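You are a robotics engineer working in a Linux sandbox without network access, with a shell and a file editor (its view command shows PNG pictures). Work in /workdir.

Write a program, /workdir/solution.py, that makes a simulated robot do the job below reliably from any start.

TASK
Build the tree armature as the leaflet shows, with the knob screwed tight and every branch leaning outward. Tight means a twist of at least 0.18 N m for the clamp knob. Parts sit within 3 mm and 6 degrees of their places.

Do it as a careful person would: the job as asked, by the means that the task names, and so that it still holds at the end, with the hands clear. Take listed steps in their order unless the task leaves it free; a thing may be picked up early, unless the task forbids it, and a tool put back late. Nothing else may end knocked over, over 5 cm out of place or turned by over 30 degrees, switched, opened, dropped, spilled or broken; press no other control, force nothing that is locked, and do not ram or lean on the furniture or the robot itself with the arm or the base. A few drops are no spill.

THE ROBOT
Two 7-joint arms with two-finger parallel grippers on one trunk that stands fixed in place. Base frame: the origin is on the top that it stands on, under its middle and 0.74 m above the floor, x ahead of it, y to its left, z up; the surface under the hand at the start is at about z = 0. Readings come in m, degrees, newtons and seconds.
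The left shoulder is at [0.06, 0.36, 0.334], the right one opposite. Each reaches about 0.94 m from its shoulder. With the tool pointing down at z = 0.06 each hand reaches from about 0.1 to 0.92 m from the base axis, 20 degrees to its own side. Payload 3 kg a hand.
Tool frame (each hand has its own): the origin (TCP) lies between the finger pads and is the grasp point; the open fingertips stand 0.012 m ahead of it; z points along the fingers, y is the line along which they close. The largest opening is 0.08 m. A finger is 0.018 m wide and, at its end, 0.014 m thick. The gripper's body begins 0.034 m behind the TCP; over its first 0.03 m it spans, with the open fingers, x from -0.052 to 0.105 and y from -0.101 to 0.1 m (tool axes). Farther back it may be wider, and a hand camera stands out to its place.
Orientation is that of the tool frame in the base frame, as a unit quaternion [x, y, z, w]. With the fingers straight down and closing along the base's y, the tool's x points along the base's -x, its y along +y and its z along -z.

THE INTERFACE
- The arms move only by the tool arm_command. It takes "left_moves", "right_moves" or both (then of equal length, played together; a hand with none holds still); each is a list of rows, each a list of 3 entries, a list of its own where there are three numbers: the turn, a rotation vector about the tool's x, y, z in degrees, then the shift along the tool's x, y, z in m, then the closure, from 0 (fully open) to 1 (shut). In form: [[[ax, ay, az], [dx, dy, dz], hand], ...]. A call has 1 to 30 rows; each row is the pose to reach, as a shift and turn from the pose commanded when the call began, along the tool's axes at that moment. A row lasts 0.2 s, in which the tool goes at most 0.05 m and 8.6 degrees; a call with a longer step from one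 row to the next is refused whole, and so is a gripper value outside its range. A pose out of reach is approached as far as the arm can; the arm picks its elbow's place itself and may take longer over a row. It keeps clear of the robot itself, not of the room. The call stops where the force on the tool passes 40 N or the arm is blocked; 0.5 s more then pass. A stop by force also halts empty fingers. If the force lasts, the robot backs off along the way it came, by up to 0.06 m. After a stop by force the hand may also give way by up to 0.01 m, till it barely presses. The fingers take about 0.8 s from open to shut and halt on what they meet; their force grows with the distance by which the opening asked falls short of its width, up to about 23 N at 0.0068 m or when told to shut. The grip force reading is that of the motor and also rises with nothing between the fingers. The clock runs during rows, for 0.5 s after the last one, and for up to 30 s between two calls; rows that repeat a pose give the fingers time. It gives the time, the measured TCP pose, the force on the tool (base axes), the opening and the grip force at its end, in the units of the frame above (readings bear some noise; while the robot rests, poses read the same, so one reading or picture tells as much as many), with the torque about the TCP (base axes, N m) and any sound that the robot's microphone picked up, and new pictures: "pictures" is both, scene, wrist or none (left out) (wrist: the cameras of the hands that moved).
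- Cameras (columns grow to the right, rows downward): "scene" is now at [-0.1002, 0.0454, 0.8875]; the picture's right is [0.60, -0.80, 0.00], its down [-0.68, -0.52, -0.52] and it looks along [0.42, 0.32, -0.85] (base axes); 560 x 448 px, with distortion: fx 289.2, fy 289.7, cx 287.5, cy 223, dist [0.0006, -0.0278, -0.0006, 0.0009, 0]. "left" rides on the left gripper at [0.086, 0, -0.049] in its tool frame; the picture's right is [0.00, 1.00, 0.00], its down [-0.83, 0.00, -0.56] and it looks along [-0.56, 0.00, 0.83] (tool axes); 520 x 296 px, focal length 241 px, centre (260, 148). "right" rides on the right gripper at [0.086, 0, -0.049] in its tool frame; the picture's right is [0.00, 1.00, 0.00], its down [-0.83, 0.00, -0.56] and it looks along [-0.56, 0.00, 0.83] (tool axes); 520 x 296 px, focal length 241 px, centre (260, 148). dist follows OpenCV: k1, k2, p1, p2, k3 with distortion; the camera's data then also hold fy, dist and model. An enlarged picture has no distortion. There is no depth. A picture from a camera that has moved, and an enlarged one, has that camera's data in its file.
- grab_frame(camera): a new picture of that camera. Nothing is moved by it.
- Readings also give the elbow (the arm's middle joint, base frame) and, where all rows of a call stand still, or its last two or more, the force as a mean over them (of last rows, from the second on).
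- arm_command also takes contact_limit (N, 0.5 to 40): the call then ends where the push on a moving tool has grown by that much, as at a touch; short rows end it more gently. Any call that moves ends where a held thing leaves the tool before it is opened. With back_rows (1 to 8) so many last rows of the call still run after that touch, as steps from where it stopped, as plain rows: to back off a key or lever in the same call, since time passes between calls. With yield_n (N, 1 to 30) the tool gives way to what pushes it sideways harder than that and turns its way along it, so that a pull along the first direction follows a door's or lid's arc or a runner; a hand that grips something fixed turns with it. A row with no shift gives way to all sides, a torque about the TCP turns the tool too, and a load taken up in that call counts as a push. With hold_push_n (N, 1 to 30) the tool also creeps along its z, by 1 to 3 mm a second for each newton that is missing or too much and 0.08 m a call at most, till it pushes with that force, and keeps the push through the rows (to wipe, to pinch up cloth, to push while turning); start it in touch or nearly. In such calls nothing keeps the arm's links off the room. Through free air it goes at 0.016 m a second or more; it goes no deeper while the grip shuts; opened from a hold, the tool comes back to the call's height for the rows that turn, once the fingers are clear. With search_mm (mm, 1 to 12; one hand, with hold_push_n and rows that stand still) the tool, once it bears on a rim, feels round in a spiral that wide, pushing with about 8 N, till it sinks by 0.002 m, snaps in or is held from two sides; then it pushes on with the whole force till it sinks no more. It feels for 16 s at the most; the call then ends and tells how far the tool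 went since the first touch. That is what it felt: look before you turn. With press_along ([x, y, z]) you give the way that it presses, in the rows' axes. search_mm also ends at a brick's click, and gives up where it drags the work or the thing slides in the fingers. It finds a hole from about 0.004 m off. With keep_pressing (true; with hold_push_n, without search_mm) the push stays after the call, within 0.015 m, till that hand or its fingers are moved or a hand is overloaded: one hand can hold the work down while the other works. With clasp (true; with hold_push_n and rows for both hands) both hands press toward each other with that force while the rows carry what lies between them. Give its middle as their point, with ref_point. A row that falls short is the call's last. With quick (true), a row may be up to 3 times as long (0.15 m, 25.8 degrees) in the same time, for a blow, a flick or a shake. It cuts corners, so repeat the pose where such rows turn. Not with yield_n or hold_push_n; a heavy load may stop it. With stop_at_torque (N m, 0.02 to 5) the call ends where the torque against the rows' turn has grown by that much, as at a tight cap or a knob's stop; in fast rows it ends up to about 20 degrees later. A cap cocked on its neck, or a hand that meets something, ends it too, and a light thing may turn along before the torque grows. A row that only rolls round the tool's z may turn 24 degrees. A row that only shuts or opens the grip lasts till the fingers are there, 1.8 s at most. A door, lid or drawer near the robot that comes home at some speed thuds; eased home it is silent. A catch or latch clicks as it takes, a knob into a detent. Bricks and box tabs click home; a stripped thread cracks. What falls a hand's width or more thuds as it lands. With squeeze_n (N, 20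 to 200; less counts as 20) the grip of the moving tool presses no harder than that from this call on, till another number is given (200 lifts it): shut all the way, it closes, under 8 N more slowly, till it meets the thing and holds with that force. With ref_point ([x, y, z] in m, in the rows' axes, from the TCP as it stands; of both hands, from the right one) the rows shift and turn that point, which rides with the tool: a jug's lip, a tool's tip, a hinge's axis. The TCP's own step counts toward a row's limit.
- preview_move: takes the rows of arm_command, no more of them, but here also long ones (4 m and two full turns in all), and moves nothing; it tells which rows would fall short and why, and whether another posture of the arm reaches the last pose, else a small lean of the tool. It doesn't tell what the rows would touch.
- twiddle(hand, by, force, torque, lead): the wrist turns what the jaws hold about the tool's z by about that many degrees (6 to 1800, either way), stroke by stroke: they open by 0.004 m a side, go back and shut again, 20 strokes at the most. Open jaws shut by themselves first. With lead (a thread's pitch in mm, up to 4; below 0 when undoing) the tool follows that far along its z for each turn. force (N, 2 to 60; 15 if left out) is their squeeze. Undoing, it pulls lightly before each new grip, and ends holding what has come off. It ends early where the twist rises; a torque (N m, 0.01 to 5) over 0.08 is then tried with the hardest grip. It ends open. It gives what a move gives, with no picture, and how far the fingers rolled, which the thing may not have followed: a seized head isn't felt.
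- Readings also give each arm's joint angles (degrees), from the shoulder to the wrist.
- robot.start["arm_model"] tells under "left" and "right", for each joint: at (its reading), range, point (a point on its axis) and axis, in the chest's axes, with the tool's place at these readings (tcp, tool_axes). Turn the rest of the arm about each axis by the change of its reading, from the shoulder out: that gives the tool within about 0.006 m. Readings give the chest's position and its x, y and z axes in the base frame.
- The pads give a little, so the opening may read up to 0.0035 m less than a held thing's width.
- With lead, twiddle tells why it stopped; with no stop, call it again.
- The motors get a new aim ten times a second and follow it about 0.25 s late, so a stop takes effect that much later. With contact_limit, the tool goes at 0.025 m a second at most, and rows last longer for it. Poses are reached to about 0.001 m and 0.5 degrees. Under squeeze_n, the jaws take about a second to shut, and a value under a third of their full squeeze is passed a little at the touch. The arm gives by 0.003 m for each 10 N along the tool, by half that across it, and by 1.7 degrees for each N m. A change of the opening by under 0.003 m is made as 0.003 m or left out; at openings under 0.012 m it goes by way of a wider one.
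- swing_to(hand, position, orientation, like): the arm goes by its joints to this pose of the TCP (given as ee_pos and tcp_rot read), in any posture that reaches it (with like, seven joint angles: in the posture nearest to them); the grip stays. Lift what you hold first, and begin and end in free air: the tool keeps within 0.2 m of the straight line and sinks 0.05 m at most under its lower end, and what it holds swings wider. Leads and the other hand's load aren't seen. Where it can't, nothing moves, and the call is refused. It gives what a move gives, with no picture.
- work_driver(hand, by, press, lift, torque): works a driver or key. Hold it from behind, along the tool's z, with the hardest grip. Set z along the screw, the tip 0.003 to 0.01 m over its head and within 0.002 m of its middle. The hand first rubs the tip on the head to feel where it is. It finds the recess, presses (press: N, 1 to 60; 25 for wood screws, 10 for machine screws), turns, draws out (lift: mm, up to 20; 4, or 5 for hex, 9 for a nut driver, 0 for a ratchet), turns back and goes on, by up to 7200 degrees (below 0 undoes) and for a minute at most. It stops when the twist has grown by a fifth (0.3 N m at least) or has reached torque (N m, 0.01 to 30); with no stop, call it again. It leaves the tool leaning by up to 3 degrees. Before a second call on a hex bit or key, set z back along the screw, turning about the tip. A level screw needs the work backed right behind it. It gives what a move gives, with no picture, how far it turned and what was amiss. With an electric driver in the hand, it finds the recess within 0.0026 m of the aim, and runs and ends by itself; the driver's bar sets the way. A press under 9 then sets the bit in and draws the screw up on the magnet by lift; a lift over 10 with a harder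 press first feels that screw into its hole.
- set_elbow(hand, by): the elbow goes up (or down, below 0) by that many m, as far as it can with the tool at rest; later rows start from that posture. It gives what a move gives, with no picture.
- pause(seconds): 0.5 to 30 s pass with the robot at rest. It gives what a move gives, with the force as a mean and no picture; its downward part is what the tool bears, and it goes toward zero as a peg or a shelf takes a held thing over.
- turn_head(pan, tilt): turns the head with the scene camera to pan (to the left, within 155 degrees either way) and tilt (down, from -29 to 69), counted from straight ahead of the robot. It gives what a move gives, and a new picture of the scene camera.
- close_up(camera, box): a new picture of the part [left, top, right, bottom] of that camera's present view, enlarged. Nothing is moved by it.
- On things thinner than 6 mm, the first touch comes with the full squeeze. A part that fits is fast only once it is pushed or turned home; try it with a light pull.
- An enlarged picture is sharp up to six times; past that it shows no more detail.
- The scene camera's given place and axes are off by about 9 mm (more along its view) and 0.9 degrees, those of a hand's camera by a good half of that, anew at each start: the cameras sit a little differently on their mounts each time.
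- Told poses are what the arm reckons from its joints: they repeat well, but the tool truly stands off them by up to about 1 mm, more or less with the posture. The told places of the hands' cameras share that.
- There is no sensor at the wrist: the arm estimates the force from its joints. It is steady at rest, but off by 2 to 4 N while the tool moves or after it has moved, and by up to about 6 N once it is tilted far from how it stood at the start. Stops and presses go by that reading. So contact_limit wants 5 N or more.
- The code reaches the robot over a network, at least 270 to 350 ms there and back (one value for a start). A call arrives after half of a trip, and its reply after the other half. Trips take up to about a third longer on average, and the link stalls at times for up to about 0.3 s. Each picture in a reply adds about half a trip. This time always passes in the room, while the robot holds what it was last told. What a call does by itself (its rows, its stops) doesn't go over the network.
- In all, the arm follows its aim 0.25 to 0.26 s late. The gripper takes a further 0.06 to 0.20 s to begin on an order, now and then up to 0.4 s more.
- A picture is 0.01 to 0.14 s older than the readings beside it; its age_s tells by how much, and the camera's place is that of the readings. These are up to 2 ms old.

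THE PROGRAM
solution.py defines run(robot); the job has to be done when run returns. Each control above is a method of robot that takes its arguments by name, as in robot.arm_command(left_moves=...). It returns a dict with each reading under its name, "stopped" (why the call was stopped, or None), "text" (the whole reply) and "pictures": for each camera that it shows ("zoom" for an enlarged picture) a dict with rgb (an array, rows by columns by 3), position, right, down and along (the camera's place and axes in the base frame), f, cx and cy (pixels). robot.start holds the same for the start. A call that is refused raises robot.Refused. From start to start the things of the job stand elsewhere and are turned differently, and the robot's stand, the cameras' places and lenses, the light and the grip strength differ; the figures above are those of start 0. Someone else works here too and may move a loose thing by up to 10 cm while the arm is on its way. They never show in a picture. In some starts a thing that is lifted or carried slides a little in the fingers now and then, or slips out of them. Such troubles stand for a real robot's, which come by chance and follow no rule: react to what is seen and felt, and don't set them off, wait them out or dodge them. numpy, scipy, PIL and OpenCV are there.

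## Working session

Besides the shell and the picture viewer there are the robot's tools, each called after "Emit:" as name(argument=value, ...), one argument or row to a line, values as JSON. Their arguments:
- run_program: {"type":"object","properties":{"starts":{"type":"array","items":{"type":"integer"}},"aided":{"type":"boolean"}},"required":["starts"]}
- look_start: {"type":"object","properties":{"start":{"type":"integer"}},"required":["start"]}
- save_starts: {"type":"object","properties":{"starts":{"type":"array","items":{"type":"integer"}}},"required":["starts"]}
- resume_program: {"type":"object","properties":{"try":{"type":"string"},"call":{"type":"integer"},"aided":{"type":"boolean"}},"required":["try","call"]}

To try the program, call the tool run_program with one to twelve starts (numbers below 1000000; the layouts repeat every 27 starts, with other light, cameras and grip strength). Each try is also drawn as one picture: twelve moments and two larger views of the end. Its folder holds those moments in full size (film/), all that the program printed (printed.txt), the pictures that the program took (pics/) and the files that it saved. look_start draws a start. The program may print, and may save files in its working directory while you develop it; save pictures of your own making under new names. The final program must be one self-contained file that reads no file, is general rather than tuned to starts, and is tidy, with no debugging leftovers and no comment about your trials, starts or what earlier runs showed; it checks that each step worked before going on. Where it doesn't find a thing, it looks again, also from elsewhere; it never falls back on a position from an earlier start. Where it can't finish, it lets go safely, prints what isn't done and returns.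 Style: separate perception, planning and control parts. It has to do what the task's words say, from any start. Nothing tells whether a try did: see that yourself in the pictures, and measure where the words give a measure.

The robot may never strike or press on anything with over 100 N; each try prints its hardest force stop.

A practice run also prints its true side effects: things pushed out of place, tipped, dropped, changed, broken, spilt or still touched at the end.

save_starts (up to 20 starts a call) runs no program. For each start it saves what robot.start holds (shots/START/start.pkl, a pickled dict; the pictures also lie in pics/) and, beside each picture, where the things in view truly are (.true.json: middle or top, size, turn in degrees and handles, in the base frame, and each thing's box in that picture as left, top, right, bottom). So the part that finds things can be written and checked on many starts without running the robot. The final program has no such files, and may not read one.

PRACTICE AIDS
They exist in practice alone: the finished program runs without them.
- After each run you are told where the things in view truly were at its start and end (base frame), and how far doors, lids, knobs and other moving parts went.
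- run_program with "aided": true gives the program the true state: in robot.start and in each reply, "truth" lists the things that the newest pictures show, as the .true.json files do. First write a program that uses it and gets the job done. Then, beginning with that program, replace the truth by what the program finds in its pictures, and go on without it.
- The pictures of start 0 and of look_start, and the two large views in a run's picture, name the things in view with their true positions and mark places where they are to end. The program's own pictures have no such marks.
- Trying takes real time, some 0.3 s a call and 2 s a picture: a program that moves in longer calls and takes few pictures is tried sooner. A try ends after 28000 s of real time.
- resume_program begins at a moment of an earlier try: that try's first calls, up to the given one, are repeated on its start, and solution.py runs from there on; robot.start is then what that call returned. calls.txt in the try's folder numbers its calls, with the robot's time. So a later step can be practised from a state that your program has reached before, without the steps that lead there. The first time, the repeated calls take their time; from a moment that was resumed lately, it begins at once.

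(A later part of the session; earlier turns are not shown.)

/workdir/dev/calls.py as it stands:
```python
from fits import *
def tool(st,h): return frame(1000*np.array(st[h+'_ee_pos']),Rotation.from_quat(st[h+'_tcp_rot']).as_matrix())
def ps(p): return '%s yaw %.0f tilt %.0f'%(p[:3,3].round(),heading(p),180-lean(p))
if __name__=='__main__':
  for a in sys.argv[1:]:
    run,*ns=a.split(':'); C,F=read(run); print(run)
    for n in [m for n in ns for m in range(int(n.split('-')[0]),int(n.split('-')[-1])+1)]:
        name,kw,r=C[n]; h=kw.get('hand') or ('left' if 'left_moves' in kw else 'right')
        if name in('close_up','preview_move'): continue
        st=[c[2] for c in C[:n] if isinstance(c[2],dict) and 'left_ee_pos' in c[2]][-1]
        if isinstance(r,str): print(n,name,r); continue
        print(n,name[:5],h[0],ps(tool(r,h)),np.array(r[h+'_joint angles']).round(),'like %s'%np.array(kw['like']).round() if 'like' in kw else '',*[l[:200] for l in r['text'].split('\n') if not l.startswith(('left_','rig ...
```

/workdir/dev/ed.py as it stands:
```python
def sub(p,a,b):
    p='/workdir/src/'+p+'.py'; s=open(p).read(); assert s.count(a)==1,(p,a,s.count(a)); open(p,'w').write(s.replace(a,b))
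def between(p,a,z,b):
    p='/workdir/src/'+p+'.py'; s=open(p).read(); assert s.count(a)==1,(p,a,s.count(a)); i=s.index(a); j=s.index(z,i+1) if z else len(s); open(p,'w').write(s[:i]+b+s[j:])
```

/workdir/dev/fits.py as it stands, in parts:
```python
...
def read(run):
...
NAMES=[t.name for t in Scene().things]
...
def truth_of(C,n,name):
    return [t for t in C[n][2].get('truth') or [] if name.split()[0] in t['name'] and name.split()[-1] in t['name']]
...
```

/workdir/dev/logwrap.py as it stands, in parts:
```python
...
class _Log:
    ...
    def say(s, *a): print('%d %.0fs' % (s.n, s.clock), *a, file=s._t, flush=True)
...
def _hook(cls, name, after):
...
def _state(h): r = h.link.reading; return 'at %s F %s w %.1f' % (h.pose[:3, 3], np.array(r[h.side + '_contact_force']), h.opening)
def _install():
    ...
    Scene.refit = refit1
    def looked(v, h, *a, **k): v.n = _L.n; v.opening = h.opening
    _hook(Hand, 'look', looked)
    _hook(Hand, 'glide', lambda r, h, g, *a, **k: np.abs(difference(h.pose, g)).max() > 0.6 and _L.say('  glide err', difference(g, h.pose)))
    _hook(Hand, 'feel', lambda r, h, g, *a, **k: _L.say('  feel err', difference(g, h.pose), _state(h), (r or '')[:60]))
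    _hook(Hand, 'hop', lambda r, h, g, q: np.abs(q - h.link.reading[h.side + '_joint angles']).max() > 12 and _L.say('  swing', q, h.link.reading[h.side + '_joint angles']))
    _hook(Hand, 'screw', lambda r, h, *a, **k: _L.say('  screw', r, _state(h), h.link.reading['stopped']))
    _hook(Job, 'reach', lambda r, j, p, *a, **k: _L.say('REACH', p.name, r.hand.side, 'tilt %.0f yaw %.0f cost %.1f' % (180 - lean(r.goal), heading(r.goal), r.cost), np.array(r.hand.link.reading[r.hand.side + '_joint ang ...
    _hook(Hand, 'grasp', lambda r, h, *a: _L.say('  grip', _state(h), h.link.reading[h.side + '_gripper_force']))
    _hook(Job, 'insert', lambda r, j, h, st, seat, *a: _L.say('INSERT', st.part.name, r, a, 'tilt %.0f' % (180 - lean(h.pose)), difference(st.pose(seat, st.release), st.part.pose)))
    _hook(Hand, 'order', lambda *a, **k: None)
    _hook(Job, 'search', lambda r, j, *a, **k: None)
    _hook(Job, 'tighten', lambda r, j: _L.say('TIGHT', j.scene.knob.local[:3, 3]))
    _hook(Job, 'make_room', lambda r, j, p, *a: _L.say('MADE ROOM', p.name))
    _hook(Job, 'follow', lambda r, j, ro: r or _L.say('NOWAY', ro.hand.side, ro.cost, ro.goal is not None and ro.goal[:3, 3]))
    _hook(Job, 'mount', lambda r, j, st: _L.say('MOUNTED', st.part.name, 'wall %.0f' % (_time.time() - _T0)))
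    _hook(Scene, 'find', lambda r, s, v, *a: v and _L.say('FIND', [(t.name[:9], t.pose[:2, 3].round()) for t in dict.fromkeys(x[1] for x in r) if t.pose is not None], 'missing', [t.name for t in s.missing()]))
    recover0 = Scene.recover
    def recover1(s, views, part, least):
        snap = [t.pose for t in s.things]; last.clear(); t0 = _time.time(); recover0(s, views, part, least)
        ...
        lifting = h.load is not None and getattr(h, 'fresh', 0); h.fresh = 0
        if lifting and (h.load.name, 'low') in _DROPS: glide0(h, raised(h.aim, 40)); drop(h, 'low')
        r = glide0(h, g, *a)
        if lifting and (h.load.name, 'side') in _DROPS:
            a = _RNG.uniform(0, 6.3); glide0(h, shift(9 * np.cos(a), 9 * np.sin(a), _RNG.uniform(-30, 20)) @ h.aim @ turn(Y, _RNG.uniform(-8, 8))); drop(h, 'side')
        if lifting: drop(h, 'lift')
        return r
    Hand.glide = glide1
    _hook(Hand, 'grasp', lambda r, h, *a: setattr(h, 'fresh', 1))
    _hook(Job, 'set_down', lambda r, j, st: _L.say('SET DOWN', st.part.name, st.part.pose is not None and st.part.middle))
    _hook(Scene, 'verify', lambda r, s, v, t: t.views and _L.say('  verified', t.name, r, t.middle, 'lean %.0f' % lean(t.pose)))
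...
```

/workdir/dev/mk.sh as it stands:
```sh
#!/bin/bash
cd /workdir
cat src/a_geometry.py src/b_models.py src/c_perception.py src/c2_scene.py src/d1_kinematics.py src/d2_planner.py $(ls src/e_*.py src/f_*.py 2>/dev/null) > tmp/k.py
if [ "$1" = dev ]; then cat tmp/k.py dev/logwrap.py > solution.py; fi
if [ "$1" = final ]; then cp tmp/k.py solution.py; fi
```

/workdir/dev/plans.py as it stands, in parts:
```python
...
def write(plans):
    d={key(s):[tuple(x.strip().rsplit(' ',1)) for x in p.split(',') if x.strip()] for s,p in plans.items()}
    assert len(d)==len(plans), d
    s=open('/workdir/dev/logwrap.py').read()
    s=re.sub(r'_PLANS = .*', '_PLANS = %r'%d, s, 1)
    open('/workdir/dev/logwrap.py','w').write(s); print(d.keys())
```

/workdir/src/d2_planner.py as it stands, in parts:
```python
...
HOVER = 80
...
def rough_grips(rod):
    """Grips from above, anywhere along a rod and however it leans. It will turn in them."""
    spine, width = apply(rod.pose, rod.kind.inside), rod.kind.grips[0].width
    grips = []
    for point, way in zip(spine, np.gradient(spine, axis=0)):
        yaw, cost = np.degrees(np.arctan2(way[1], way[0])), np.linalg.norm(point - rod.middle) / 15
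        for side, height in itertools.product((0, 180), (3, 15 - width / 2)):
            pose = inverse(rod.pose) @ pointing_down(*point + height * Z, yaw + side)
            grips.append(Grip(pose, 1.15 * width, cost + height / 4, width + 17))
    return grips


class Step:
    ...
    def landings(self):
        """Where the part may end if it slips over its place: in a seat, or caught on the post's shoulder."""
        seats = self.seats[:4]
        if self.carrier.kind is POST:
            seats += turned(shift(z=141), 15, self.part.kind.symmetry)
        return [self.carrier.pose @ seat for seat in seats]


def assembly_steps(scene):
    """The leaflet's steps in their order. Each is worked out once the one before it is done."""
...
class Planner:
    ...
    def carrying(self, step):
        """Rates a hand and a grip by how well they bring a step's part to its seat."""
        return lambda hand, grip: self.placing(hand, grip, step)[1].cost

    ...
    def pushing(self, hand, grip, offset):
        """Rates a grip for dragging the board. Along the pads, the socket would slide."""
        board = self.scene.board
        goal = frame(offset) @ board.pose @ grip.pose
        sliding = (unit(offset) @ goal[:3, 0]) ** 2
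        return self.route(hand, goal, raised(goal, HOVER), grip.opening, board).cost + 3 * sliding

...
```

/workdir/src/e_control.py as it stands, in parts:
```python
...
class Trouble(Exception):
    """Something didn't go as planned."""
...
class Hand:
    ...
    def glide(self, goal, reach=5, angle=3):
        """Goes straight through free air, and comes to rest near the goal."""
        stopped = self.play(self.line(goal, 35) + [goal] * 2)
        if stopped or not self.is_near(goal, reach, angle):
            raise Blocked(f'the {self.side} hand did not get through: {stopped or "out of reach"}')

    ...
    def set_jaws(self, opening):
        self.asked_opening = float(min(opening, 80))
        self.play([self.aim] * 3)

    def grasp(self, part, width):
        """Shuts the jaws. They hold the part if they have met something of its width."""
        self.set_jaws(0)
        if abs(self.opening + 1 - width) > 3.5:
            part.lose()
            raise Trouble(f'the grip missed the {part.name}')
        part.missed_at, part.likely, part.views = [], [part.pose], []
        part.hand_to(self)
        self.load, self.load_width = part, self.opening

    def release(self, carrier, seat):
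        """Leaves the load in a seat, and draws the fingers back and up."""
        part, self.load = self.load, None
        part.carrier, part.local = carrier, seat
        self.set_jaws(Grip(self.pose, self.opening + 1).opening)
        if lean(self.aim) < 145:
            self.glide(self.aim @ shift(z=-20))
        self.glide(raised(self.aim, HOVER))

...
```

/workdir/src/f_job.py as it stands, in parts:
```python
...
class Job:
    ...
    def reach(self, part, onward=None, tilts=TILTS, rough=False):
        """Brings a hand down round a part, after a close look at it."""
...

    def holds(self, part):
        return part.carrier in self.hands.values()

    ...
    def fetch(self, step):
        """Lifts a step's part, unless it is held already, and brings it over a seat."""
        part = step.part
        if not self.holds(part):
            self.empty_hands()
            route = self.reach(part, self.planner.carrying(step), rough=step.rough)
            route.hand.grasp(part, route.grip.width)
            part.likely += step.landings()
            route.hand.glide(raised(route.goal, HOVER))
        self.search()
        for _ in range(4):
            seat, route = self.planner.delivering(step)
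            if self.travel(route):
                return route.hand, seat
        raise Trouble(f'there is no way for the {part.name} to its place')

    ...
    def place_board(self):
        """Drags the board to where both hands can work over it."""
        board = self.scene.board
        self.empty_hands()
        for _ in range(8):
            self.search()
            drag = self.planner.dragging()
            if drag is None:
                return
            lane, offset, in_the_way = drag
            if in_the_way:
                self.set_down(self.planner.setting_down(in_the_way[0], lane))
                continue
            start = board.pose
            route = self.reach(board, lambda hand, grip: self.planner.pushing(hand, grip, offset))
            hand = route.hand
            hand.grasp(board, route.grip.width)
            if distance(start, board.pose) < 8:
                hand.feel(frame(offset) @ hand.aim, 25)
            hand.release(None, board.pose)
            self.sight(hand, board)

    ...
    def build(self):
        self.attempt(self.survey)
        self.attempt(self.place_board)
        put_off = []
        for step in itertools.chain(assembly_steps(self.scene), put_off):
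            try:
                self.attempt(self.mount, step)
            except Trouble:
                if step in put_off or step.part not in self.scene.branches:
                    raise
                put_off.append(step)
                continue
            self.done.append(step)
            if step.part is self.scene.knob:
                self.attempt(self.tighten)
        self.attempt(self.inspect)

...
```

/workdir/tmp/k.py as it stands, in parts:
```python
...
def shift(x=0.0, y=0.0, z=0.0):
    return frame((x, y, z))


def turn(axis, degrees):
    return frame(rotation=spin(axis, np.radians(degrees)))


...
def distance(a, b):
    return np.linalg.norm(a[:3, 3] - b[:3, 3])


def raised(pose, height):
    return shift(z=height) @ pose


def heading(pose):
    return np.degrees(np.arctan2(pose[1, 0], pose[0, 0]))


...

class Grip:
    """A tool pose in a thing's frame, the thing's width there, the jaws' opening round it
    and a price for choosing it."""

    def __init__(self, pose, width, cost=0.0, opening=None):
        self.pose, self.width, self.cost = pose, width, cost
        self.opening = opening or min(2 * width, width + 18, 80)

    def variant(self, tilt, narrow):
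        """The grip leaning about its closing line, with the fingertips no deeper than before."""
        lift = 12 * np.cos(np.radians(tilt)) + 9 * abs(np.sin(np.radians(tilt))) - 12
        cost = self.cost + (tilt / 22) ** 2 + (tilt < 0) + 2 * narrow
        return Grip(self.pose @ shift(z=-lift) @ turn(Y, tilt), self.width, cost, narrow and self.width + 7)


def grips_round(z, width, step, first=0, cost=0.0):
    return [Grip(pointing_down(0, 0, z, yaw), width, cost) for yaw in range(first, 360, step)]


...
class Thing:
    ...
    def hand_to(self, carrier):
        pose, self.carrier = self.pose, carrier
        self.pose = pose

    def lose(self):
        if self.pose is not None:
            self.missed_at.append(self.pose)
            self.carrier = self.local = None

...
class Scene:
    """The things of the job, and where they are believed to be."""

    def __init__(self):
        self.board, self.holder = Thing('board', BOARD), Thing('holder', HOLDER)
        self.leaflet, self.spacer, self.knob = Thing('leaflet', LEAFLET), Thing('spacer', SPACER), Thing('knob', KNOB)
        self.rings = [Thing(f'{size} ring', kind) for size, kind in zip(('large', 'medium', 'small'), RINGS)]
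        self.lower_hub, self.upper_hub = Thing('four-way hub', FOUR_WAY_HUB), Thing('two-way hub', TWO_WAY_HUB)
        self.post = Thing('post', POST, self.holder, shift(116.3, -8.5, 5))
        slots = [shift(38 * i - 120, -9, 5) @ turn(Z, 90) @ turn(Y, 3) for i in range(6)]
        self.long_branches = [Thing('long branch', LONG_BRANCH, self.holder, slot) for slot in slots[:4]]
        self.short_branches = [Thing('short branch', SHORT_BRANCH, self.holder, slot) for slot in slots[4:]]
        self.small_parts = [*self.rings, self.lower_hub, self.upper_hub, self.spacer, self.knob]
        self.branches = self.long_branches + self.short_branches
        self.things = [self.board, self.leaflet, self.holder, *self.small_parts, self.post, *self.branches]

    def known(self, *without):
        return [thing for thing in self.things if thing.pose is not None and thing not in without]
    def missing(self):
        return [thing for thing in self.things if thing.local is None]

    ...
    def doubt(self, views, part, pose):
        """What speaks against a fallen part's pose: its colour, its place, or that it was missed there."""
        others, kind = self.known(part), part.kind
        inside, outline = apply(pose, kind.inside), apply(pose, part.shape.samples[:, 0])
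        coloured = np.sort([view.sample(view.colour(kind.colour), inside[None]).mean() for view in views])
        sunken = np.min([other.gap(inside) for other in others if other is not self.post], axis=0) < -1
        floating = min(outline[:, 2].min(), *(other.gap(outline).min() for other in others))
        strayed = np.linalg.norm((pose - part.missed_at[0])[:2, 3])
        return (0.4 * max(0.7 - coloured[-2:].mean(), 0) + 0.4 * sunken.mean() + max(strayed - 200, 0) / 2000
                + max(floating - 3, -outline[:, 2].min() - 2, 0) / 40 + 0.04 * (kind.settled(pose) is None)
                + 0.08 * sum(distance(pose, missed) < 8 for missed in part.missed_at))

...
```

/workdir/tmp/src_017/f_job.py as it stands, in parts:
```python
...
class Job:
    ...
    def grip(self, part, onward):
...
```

```bash
cd /workdir/dev; python fits.py 021_start81:328/long:360/long; python - <<'E'
from calls import *
C,F=read('021_start81')
for n in (330,331,362,363,399,400,528):
    r=C[n][2]; print(n,C[n][0],r.get('left_grip_width'),r.get('left_gripper_force'),r.get('left_contact_force'),tool(r,'left')[:3].round(2).tolist() if 'left_ee_pos' in r else '')
f=[f for f in F if f['n']==328][-1]; print(f['result'].round(2))
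print([ (n,t) for n in (328,360) for t in truth_of(C,n,'long branch')])
E
```

```text
330 arm_command 0.021 0.1 [1.9, 1.5, 1.9] [[-0.97, 0.0, -0.26, 466.2], [-0.0, 1.0, 0.0, 752.6], [0.26, 0.0, -0.97, 18.2]]
331 arm_command 0.014 25.5 [2.2, 1.3, 2.1] [[-0.97, 0.0, -0.26, 466.3], [-0.0, 1.0, 0.0, 752.6], [0.26, 0.0, -0.97, 18.2]]
362 arm_command 0.021 0.0 [0.8, 0.3, 1.2] [[-0.97, -0.03, -0.26, 467.4], [-0.03, 1.0, -0.0, 753.1], [0.26, 0.0, -0.97, 16.3]]
363 arm_command 0.0138 26.1 [0.8, 0.6, 1.4] [[-0.97, -0.03, -0.26, 467.4], [-0.03, 1.0, -0.0, 753.1], [0.26, 0.0, -0.97, 16.4]]
399 arm_command 0.0208 0.0 [2.3, -0.2, 1.2] [[-0.97, -0.02, -0.26, 465.8], [-0.02, 1.0, -0.0, 753.3], [0.26, 0.0, -0.97, 15.7]]
400 arm_command 0.014 25.6 [2.1, -0.2, 1.2] [[-0.97, -0.02, -0.26, 465.8], [-0.02, 1.0, -0.0, 753.3], [0.26, 0.0, -0.97, 15.7]]
528 arm_command 0.0139 26.0 [1.8, 0.7, 1.7] [[-0.97, -0.04, -0.26, 467.0], [-0.04, 1.0, -0.01, 753.8], [0.26, -0.0, -0.97, 16.3]]
[[  0.5  -0.2   0.9 387. ]
 [ -0.7   0.6   0.5 744.3]
 [ -0.6  -0.8   0.1  29.4]
 [  0.    0.    0.    1. ]]
[(328, {'name': 'long branch', 'centre': [0.445, 0.751, 0.018], 'size': [0.067, 0.01, 0.102], 'yaw': -54.0, 'tilt': 83, 'foot_top_z': [-0.012, 0.048]}), (328, {'name': 'long branch', 'centre': [0.413, 0.716, 0.055], 'size': [0.067, 0.01, 0.102], 'yaw': -5.0, 'tilt': 3, 'foot_top_z': [0.002, 0.108]}), (328, {'name': 'long branch', 'centre': [0.409, 0.678, 0.055], 'size': [0.067, 0.01, 0.102], 'yaw': -5.0, 'tilt': 3, 'foot_top_z': [0.002, 0.108]}), (328, {'name': 'long branch', 'centre': [0.406, 0.64, 0.055], 'size': [0.067, 0.01, 0.102], 'yaw': -5.0, 'tilt': 3, 'foot_top_z': [0.002, 0.108]}), (360, {'name': 'long branch', 'centre': [0.445, 0.751, 0.018], 'size': [0.067, 0.01, 0.102], 'yaw': -52.0, 'tilt': 82, 'foot_top_z':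 [-0.013, 0.049]}), (360, {'name': 'long branch', 'centre': [0.413, 0.716, 0.055], 'size': [0.067, 0.01, 0.102], 'yaw': -5.0, 'tilt': 3, 'foot_top_z': [0.002, 0.108]}), (360, {'name': 'long branch', 'centre': [0.409, 0.678, 0.055], 'size': [0.067, 0.01, 0.102], 'yaw': -5.0, 'tilt': 3, 'foot_top_z': [0.002, 0.108]}), (360, {'name': 'long branch', 'centre': [0.406, 0.64, 0.055], 'size': [0.067, 0.01, 0.102], 'yaw': -5.0, 'tilt': 3, 'foot_top_z': [0.002, 0.108]})]
```

View /workdir/tmp/m.png

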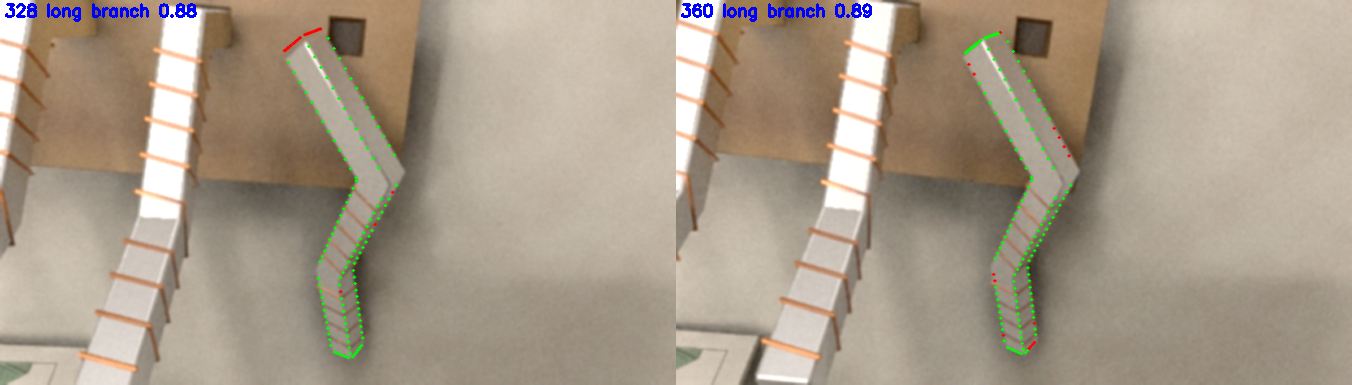

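```bash
cd /workdir/dev; python - <<'E'
from ed import *
between('b_models','class Grip:','def grips_round(','''class Grip:
    """A tool pose in a thing's frame, the thing's width there, a price for choosing it
    and the jaws' opening round it. Caught askew, the thing may be wider by `spread`."""

    def __init__(self, pose, width, cost=0.0, opening=None, spread=0.0):
        self.pose, self.width, self.cost, self.spread = pose, width, cost, spread
        self.opening = opening or min(2 * width, width + 18, 80)

    def variant(self, tilt, narrow):
        """The grip leaning about its closing line, with the fingertips no deeper than before."""
        lift = 12 * np.cos(np.radians(tilt)) + 9 * abs(np.sin(np.radians(tilt))) - 12
        cost = self.cost + (tilt / 22) ** 2 + (tilt < 0) + 2 * narrow
        opening = self.width + self.spread + 7 if narrow else self.opening
        return Grip(self.pose @ shift(z=-lift) @ turn(Y, tilt), self.width, cost, opening, self.spread)


''')
sub('d2_planner',"grips.append(Grip(pose, 1.15 * width, cost + height / 4, width + 17))","grips.append(Grip(pose, width, cost + height / 4, width + 17, width / 2))")
between('e_control','    def grasp(self, part, width):','    def release(','''    def grasp(self, part, grip):
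        """Shuts the jaws, and tells whether they have met something of the part's width."""
        self.set_jaws(0)
        if not -4.5 < self.opening - grip.width < 2.5 + grip.spread:
            return False
        part.missed_at, part.likely, part.views = [], [part.pose], []
        part.hand_to(self)
        self.load, self.load_width = part, min(self.opening, grip.width)
        return True

''')
sub('f_job','''    def holds(self, part):''','''    def take(self, part, onward, rough=False):
        """Grips a part, and gives the hand that holds it."""
        route = self.reach(part, onward, rough=rough)
        if not route.hand.grasp(part, route.grip):
            self.planner.failed.append(route)
            part.lose()
            raise Trouble(f'the grip missed the {part.name}')
        return route.hand

    def holds(self, part):''')
sub('f_job','''            route = self.reach(part, self.planner.carrying(step), rough=step.rough)
            route.hand.grasp(part, route.grip.width)
            part.likely += step.landings()
            route.hand.glide(raised(route.goal, HOVER))
''','''            hand = self.take(part, self.planner.carrying(step), step.rough)
            part.likely += step.landings()
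            hand.glide(raised(hand.aim, HOVER))
''')
sub('f_job','''            route = self.reach(board, lambda hand, grip: self.planner.pushing(hand, grip, offset))
            hand = route.hand
            hand.grasp(board, route.grip.width)
''','''            hand = self.take(board, functools.partial(self.planner.pushing, offset=offset))
''')
sub('c2_scene',"0.08 * sum(distance(pose, missed) < 8 for missed in part.missed_at))","0.08 * min(sum(distance(pose, missed) < 8 for missed in part.missed_at), 2))")
sub('c2_scene',"        return [thing for thing in self.things if thing.local is None]","        return [thing for thing in self.things if thing.local is None and thing not in self.put_off]")
sub('c2_scene',"*self.small_parts, self.post, *self.branches]\n","*self.small_parts, self.post, *self.branches]\n        self.put_off = []\n")
sub('c2_scene','"""The things of the job, and where they are believed to be."""','"""The things of the job, and where they are believed to be. What is `put_off` is not looked for."""')
sub('f_job','''        for step in itertools.chain(assembly_steps(self.scene), put_off):
''','''        for step in itertools.chain(assembly_steps(self.scene), put_off):
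            self.scene.put_off = [other.part for other in put_off if other is not step]
''')
s=open('logwrap.py').read()
s=s.replace("_L.say('  grip', _state(h)","_L.say('  grip', r, _state(h)").replace("setattr(h, 'fresh', 1)","setattr(h, 'fresh', r)")
s=s.replace("    _hook(Hand, 'order', lambda *a, **k: None)","    _hook(Hand, 'order', lambda *a, **k: None)\n    _hook(Job, 'take', lambda *a, **k: None)")
open('logwrap.py','w').write(s)
E
./mk.sh; python fits.py 021_start87:199/small:210/small:220/small:248/small:256/small:262/small; cp ../tmp/m.png ../tmp/m1.png; grep -v "glide err" ../runs/021_start91/trace.txt | awk '$1>=395 && $1<=470' | cut -c1-170; python - <<'E'
from calls import *
C,F=read('021_start87')
for n in (199,210,220,248,256,262):
    f=[f for f in F if f['n']==n and 'small' in NAMES[f['thing']]][-1]
    print(n,'%.1f'%(heading(f['result'])%90),f['result'][:3,3],truth_of(C,n,'small ring'),[t['yaw'] for t in truth_of(C,n,'post')])
E
```

```text
399 925s   fit  holder 0.92/311 [ 0.1  0.2 -0.2  0.  -0.  -0. ] at [383.  533.5  -0.2] 
400 925s   fit  long branch 0.92/92 [-0.4 -0.  -0.1  0.1  0.   0.2] at [374.6 540.8   4.7] 
402 932s   feel err [-0.4 -0.3 -0.1  0.  -0.   0.3] at [427.9 533.1  88.1] F [1.4 1.3 2.5] w 18.6 
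402 932s REACH long branch left tilt 3 yaw 172 cost 0.0 [-21.2   8.   -3.7 153.1  -3.1  21.4 -30.1]
403 934s   grip at [427.8 533.2  88.2] F [1.4 1.4 2.6] w 9.0 22.7
410 944s   fit  post 0.00/0 [-0.  0.  0.  0.  0. -0.] at [386.6 139.9  23.6] FAILED
410 944s   fit  four-way hub 0.00/0 [-0.  0. -0. -0. -0. -0.] at [386.8 138.1  95.3] FAILED
411 944s   fit held long branch 0.90/80 [-0.1  0.2 -2.2  0.2 -0.2  0. ] at [394.4 212.8 148.9] 
413 950s   feel err [ -0.1  -0.9 -21.    0.2  -0.   -0. ] at [398.2 227.6 201.2] F [-0.9  3.4  3.7] w 9.6 stopped in row 9 (left hand): the force on the tool changed 
414 952s INSERT long branch False ((0, 0),) tilt 1 [ 0.8  0.1 46.8 -0.2 -0.   0. ]
417 954s   fit  board 1.00/30 [-0.3 -0.8 -0.3 -0.  -0.   0.4] at [386.4 139.1  -0.3] 
418 954s   fit  post 0.00/0 [ 0.  0.  0. -0. -0.  0.] at [386.2 139.1  24.2] FAILED
418 954s   fit  four-way hub 0.00/0 [-0. -0. -0. -0. -0. -0.] at [386.5 137.4  95.9] FAILED
419 954s   fit held long branch 0.92/79 [ 0.   0.1 -0.7  0.1  0.3 -0. ] at [393.6 211.6 147.6] 
421 960s   feel err [ -0.4   0.9 -21.3  -0.3   0.1  -0.2] at [395.6 227.3 201.4] F [0.2 1.7 2.3] w 9.6 stopped in row 9 (left hand): the force on the tool changed 
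422 961s INSERT long branch False ((0, 0),) tilt 2 [-0.1  1.2 46.8  0.   0.2  0. ]
426 963s   fit  post 0.00/0 [ 0.  0.  0. -0. -0.  0.] at [386.2 139.1  24.2] FAILED
426 963s   fit  four-way hub 0.00/0 [-0. -0. -0. -0. -0. -0.] at [386.5 137.4  95.9] FAILED
427 963s   fit held long branch 0.97/79 [-0.1  0.2 -1.   0.1  0.  -0.1] at [394.  211.5 148.4] 
429 969s   feel err [  0.7  -0.3 -22.6   0.4  -0.1  -0.1] at [396.9 227.2 201.7] F [0.3 1.6 3.5] w 9.6 stopped in row 8 (left hand): the force on the tool changed 
430 970s INSERT long branch False ((1.2, 0),) tilt 2 [ 1.5  0.2 44.6 -0.3 -0.1 -0. ]
434 972s   fit  post 0.00/0 [ 0.  0.  0. -0. -0.  0.] at [386.2 139.1  24.2] FAILED
434 972s   fit  four-way hub 0.00/0 [-0. -0. -0. -0. -0. -0.] at [386.5 137.4  95.9] FAILED
435 972s   fit held long branch 0.91/80 [ 0.1 -0.4  1.1 -0.3  0.5  0.1] at [393.1 211.6 146.4] 
437 978s   feel err [ -0.7   0.  -20.3  -0.2   0.1   0.5] at [395.9 225.6 203. ] F [2.  2.4 3. ] w 9.6 stopped in row 9 (left hand): the force on the tool changed 
438 980s INSERT long branch False ((-1.2, 0),) tilt 2 [-0.8  1.3 46.2  0.3  0.  -0.6]
442 982s   fit  post 0.00/0 [ 0.  0.  0. -0. -0.  0.] at [386.2 139.1  24.2] FAILED
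442 982s   fit  four-way hub 0.00/0 [-0. -0. -0. -0. -0. -0.] at [386.5 137.4  95.9] FAILED
443 982s   fit held long branch 0.95/80 [-0.  -0.   0.9 -0.4 -0.1 -0.5] at [392.5 212.  145.7] 
445 988s   feel err [ -0.4  -0.3 -18.    0.1  -0.1  -0.2] at [395.  226.6 201.7] F [2.2 1.7 3.5] w 9.6 stopped in row 9 (left hand): the force on the tool changed 
446 989s INSERT long branch False ((0, 1.2),) tilt 2 [-0.4  2.3 49.2 -0.   0.   0.2]
450 991s   fit  post 0.00/0 [ 0.  0.  0. -0. -0.  0.] at [386.2 139.1  24.2] FAILED
450 991s   fit  four-way hub 0.00/0 [-0. -0. -0. -0. -0. -0.] at [386.5 137.4  95.9] FAILED
451 991s   fit held long branch 0.91/79 [-0.   0.2 -1.   0.4  0.   0.4] at [393.1 212.  148.6] 
453 997s   feel err [ -0.1   0.5 -21.   -0.2  -0.1   0.2] at [396.9 226.6 201.6] F [2.1 3.3 3. ] w 9.6 stopped in row 8 (left hand): the force on the tool changed 
454 999s INSERT long branch False ((0, -1.2),) tilt 2 [ 0.6  0.6 46.8  0.2 -0.1 -0.2]
458 1001s   fit  post 0.00/0 [ 0.  0.  0. -0. -0.  0.] at [386.2 139.1  24.2] FAILED
458 1001s   fit  four-way hub 0.00/0 [-0. -0. -0. -0. -0. -0.] at [386.5 137.4  95.9] FAILED
459 1001s   fit held long branch 0.94/79 [-0.   0.1 -1.   0.2  0.2  0.1] at [393.7 212.  148.3] 
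461 1007s   feel err [-0.   0.7 -5.2  0.1  0.2 -0.3] at [395.7 229.5 184.9] F [-1.8  2.8  3.5] w 9.6 stopped in row 12 (left hand): the force on the tool changed
461 1007s INSERT long branch True ((2.4, 0),) tilt 2 [ 2.1  0.3  1.4 -0.1  0.2  0.3]
464 1011s   fit  board 1.00/43 [-0.1 -0.1 -0.6 -0.  -0.   0. ] at [386.3 139.   -0.6] 
465 1011s   fit  post 0.81/121 [ 0.6 -0.  -1.2  1.8 -0.   0.6] at [385.5 138.5  22.7] 
465 1011s   fit  long branch 0.87/76 [-0.1 -0.1 -0.1 -0.3 -0.9 -0.5] at [389.8 180.4  99.4] 
465 1011s MOUNTED long branch wall 3002
199 87.3 [236.   95.6   0.5] [{'name': 'small cork ring', 'centre': [0.235, 0.096, 0.008], 'size': [0.038, 0.038, 0.016], 'yaw': -93.0, 'tilt': 0, 'foot_top_z': [0.0, 0.016]}] [-102.0]
210 77.8 [383.4 136.9 223.3] [{'name': 'small cork ring', 'centre': [0.383, 0.137, 0.231], 'size': [0.038, 0.038, 0.016], 'yaw': 67.0, 'tilt': 0, 'foot_top_z': [0.223, 0.239]}] [-102.0]
220 78.2 [382.5 137.5 227.7] [{'name': 'small cork ring', 'centre': [0.382, 0.138, 0.235], 'size': [0.038, 0.038, 0.016], 'yaw': -23.0, 'tilt': 1, 'foot_top_z': [0.227, 0.243]}] [-103.0]
248 75.3 [382.8 136.7 228.7] [{'name': 'small cork ring', 'centre': [0.382, 0.137, 0.236], 'size': [0.038, 0.038, 0.016], 'yaw': -21.0, 'tilt': 1, 'foot_top_z': [0.228, 0.244]}] [-103.0]
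256 71.6 [385.  138.3 228.9] [{'name': 'small cork ring', 'centre': [0.385, 0.138, 0.236], 'size': [0.038, 0.038, 0.016], 'yaw': -19.0, 'tilt': 4, 'foot_top_z': [0.226, 0.246]}] [-104.0]
262 76.5 [382.9 138.   81.2] [{'name': 'small cork ring', 'centre': [0.383, 0.138, 0.089], 'size': [0.038, 0.038, 0.016], 'yaw': -14.0, 'tilt': 0, 'foot_top_z': [0.081, 0.097]}] [-104.0]
```

View /workdir/tmp/m1.png

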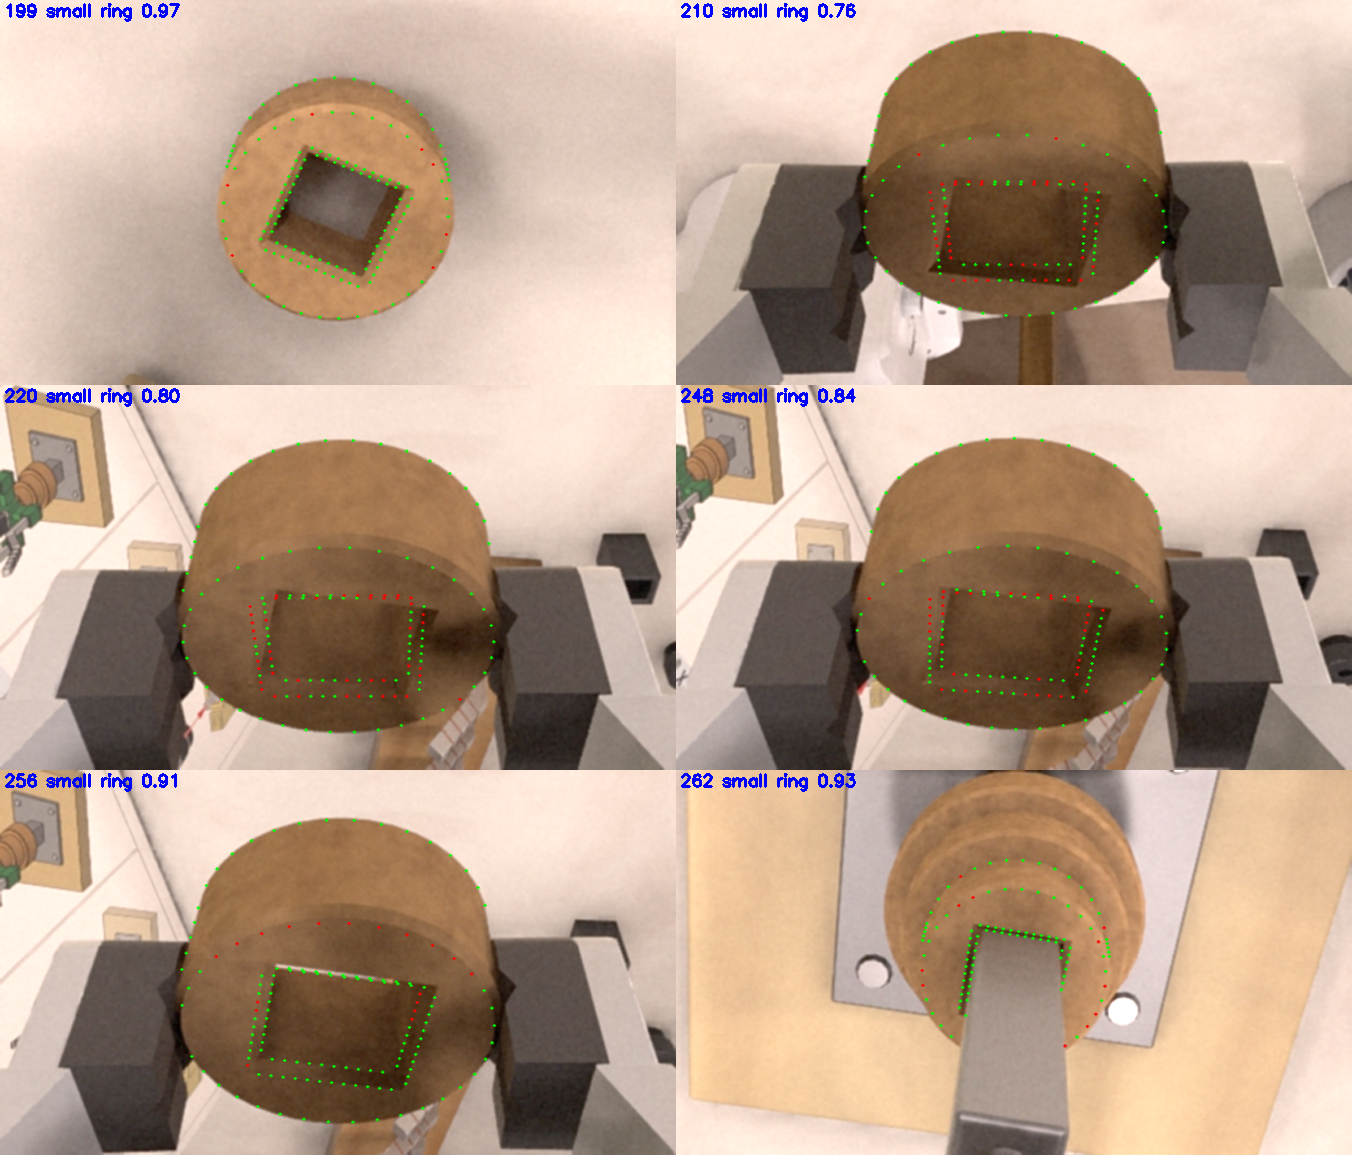

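```bash
cd /workdir/dev; for r in 020 021; do echo $r; for f in ../runs/${r}_start*/trace.txt; do awk '/fit  (four|two)-way hub/{h=$4" "$6} /fit  post/{p=$5} /INSERT (long|short) branch/{printf "%s %s p%s %s t%s| ", substr($4,1,1), h, p, substr($6,1,1), $10}' $f | sed 's/four-way //g; s/two-way //g' | cut -c1-250; echo; done; done; grep -n "SLACK\|^SURE\|ON_TABLE" ../src/c_perception.py; sed -n '/^def fit(/,/^def /p' ../src/c_perception.py
```

```text
020

l 0.99/150 p0.83/246 T t15| l 1.00/21 p1.00/21 T t16| l 1.00/92 p0.96/254 T t15| l 0.00/0 p0.88/67 F t0| l 0.00/0 p0.89/73 F t1| l 0.00/0 p0.89/90 F t1| l 0.00/0 p0.94/69 F t2| l 0.00/0 p0.93/74 F t2| l 0.00/0 p0.92/74 T t2| s 0.96/49 p0.77/272 T t0|

l 0.99/67 p0.69/167 T t15| l 0.00/0 p0.00/0 T t14| l 0.99/68 p0.96/69 T t2| s 0.89/49 p0.72/270 T t2| s 0.98/43 p0.76/274 T t12| 

l 0.96/152 p0.94/231 T t14| l 1.00/21 p0.95/21 T t16| l 0.00/0 p0.95/76 T t1| l 0.00/0 p0.94/78 T t1| s 0.98/51 p0.79/269 T t1| s 0.96/50 p0.86/324 T t15| 

l 0.99/71 p0.89/184 T t16| l 0.95/48 p0.91/142 T t13| l 0.00/0 p0.00/0 T t15| l 0.99/68 p0.92/74 T t1| s 1.00/37 p0.85/232 T t0| s 0.97/37 p0.76/303 T t15| 

l 0.98/150 p0.95/269 T t16| l 0.00/0 p0.00/0 T t18| l 1.00/31 p0.98/91 T t1| l 0.00/0 p0.83/57 F t1| l 0.00/0 p0.90/59 F t2| l 1.00/16 p0.97/59 T t1| s 1.00/41 p0.76/262 T t0| s 0.98/45 p0.85/316 T t16| 

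l 0.89/89 p0.95/207 T t16| l 0.98/64 p0.93/180 T t12| l 1.00/36 p1.00/36 T t16| l 0.93/70 p0.87/99 T t1| s 0.98/51 p0.84/276 T t2| s 0.98/57 p0.75/287 T t4| 

l 0.99/75 p0.96/184 T t15| l 0.92/50 p0.98/138 T t12| l 0.00/0 p0.00/0 T t15| l 0.98/124 p0.84/206 T t12| s 1.00/37 p0.83/244 T t0| s 0.94/47 p0.81/323 T t16| 

l 0.99/73 p0.95/185 T t15| l 0.99/89 p0.86/217 T t14| l 0.97/152 p0.85/248 T t14| l 0.96/70 p0.91/86 T t3| s 0.99/47 p0.75/274 T t0| s 0.98/42 p0.83/301 T t15| 

l 0.93/149 p0.91/251 T t16| l 0.00/0 p0.00/0 T t16| l 0.00/0 p0.96/52 F t1| l 0.00/0 p1.00/60 F t1| l 0.00/0 p1.00/53 T t0| l 1.00/15 p1.00/48 T t1| s 1.00/37 p0.80/213 T t1| s 0.98/40 p0.85/312 T t15| 

l 0.97/95 p0.86/219 T t16| l 1.00/93 p0.92/220 T t13| l 1.00/24 p1.00/24 T t15| l 0.97/74 p0.97/92 T t1| s 1.00/45 p0.77/270 T t0| s 0.97/38 p0.89/305 T t15| 

l 0.00/0 p0.96/53 T t0| l 0.00/0 p0.96/54 F t1| l 0.00/0 p0.88/58 T t0| l 0.95/146 p0.84/260 T t14| l 0.98/65 p0.99/81 F t3| l 0.94/67 p0.91/70 T t2| s 0.97/39 p0.77/255 T t1| s 0.93/41 p0.78/286 T t14| 

021




l 0.00/0 p0.00/0 T t77| l 0.96/77 p0.93/168 T t12| l 0.00/0 p0.00/0 T t14| l 1.00/12 p1.00/12 T t1| 

l 0.00/0 p0.99/25 T t14| l 1.00/74 p0.98/155 T t14| l 0.96/84 p0.95/154 T t16| l 0.00/0 p0.00/0 T t15| s 0.00/0 p0.88/42 T t35| s 1.00/70 p0.83/403 T t16| 

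l 0.00/0 p0.00/0 T t32| l 0.00/0 p0.00/0 T t17| l 0.97/87 p0.87/202 T t16| l 1.00/18 p1.00/18 T t0| s 0.93/152 p0.70/455 T t57| s 0.98/45 p0.89/321 T t15| 



l 1.00/15 p1.00/15 T t17| l 0.88/82 p0.87/135 T t13| l 0.00/0 p0.00/0 T t1| l 0.00/0 p0.00/0 F t1| l 0.00/0 p0.00/0 F t2| l 0.00/0 p0.00/0 F t2| l 0.00/0 p0.00/0 F t2| l 0.00/0 p0.00/0 F t2| l 0.00/0 p0.00/0 F t2| l 0.00/0 p0.00/0 T t2| 


l 0.00/0 p0.00/0 T t15| l 0.00/0 p0.00/0 T t15| l 0.97/106 p0.93/230 T t16| l 1.00/25 p1.00/25 T t0| 

4:ON_TABLE = np.array([1, 1, 0, 0, 0, 1.0])
5:STANDING_SLACK = np.array([3, 3, 1, 0.1, 0.1, 3])
6:FALLEN_SLACK = np.array([8, 8, 12, 16, 16, 10.0])
7:SEATED_SLACK = np.array([0.7, 0.7, 0.8, 1.5, 1.5, 2.5])
8:POST_SLACK = np.array([0.4, 0.4, 0.4, 1.2, 1.2, 1.2])
9:HELD_SLACK = np.array([0.5, 0.8, 3, 0.7, 0.8, 2])
10:SURE = 0.55
269:            children = parent + 0.4 * (one - other) + reach * FALLEN_SLACK * random.normal(size=parent.shape)
287:    matches = [polish(pose, FALLEN_SLACK / 6) for pose in (guess, explore(views, shape, guess, others))]
289:    return matches + ([] if flat is None else [polish(flat, ON_TABLE)])
299:    slack = np.concatenate([(5, 5, 5, 0.6, 0.6, 0.6) if u in cameras else 20 * ON_TABLE + 0.01 for u in unknowns])
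def fit(views, shape, guess, slack, others=(), pivot=None):
    """Fits a shape to pictures. The slack is the guess's likely error in the pivot's axes."""
    pivot = frame(guess[:3, 3]) if pivot is None else pivot
    slack = np.maximum(slack, 1e-3)
    local, total = inverse(pivot) @ guess, np.zeros(6)
    for spread in (None, 2.0, 1.5, 1.2, 1.0, 1.0):
        moved = pivot @ nudge(total)
        if spread in (None, 2.0, 1.2):
            shown = {view: visible_samples(view, shape, moved @ local, others) for view in views}
            shown = {view: samples for view, samples in shown.items() if len(samples[0]) >= 12}
            if not shown:
                return Match(guess)
        if spread is None:
            best = max(shown, key=lambda view: len(shown[view][0]))
            total, cell = coarse_search(best, guess, shown[best], pivot, slack)
            continue
        equations = [edge_equations(view, moved @ local, samples, frame(moved[:3, 3], pivot[:3, :3]),
                                    max(spread, 0.6 * cell)) for view, samples in shown.items()]
        rows, offsets, support = map(np.concatenate, zip(*equations))
        cell /= 2
        total = total + np.linalg.solve(rows.T @ rows + np.diag(slack ** -2), rows.T @ offsets - total / slack ** 2)
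    return Match(pivot @ nudge(total) @ local, support.mean(), len(offsets))


def edge_scores(view, maps, shape, poses):
```

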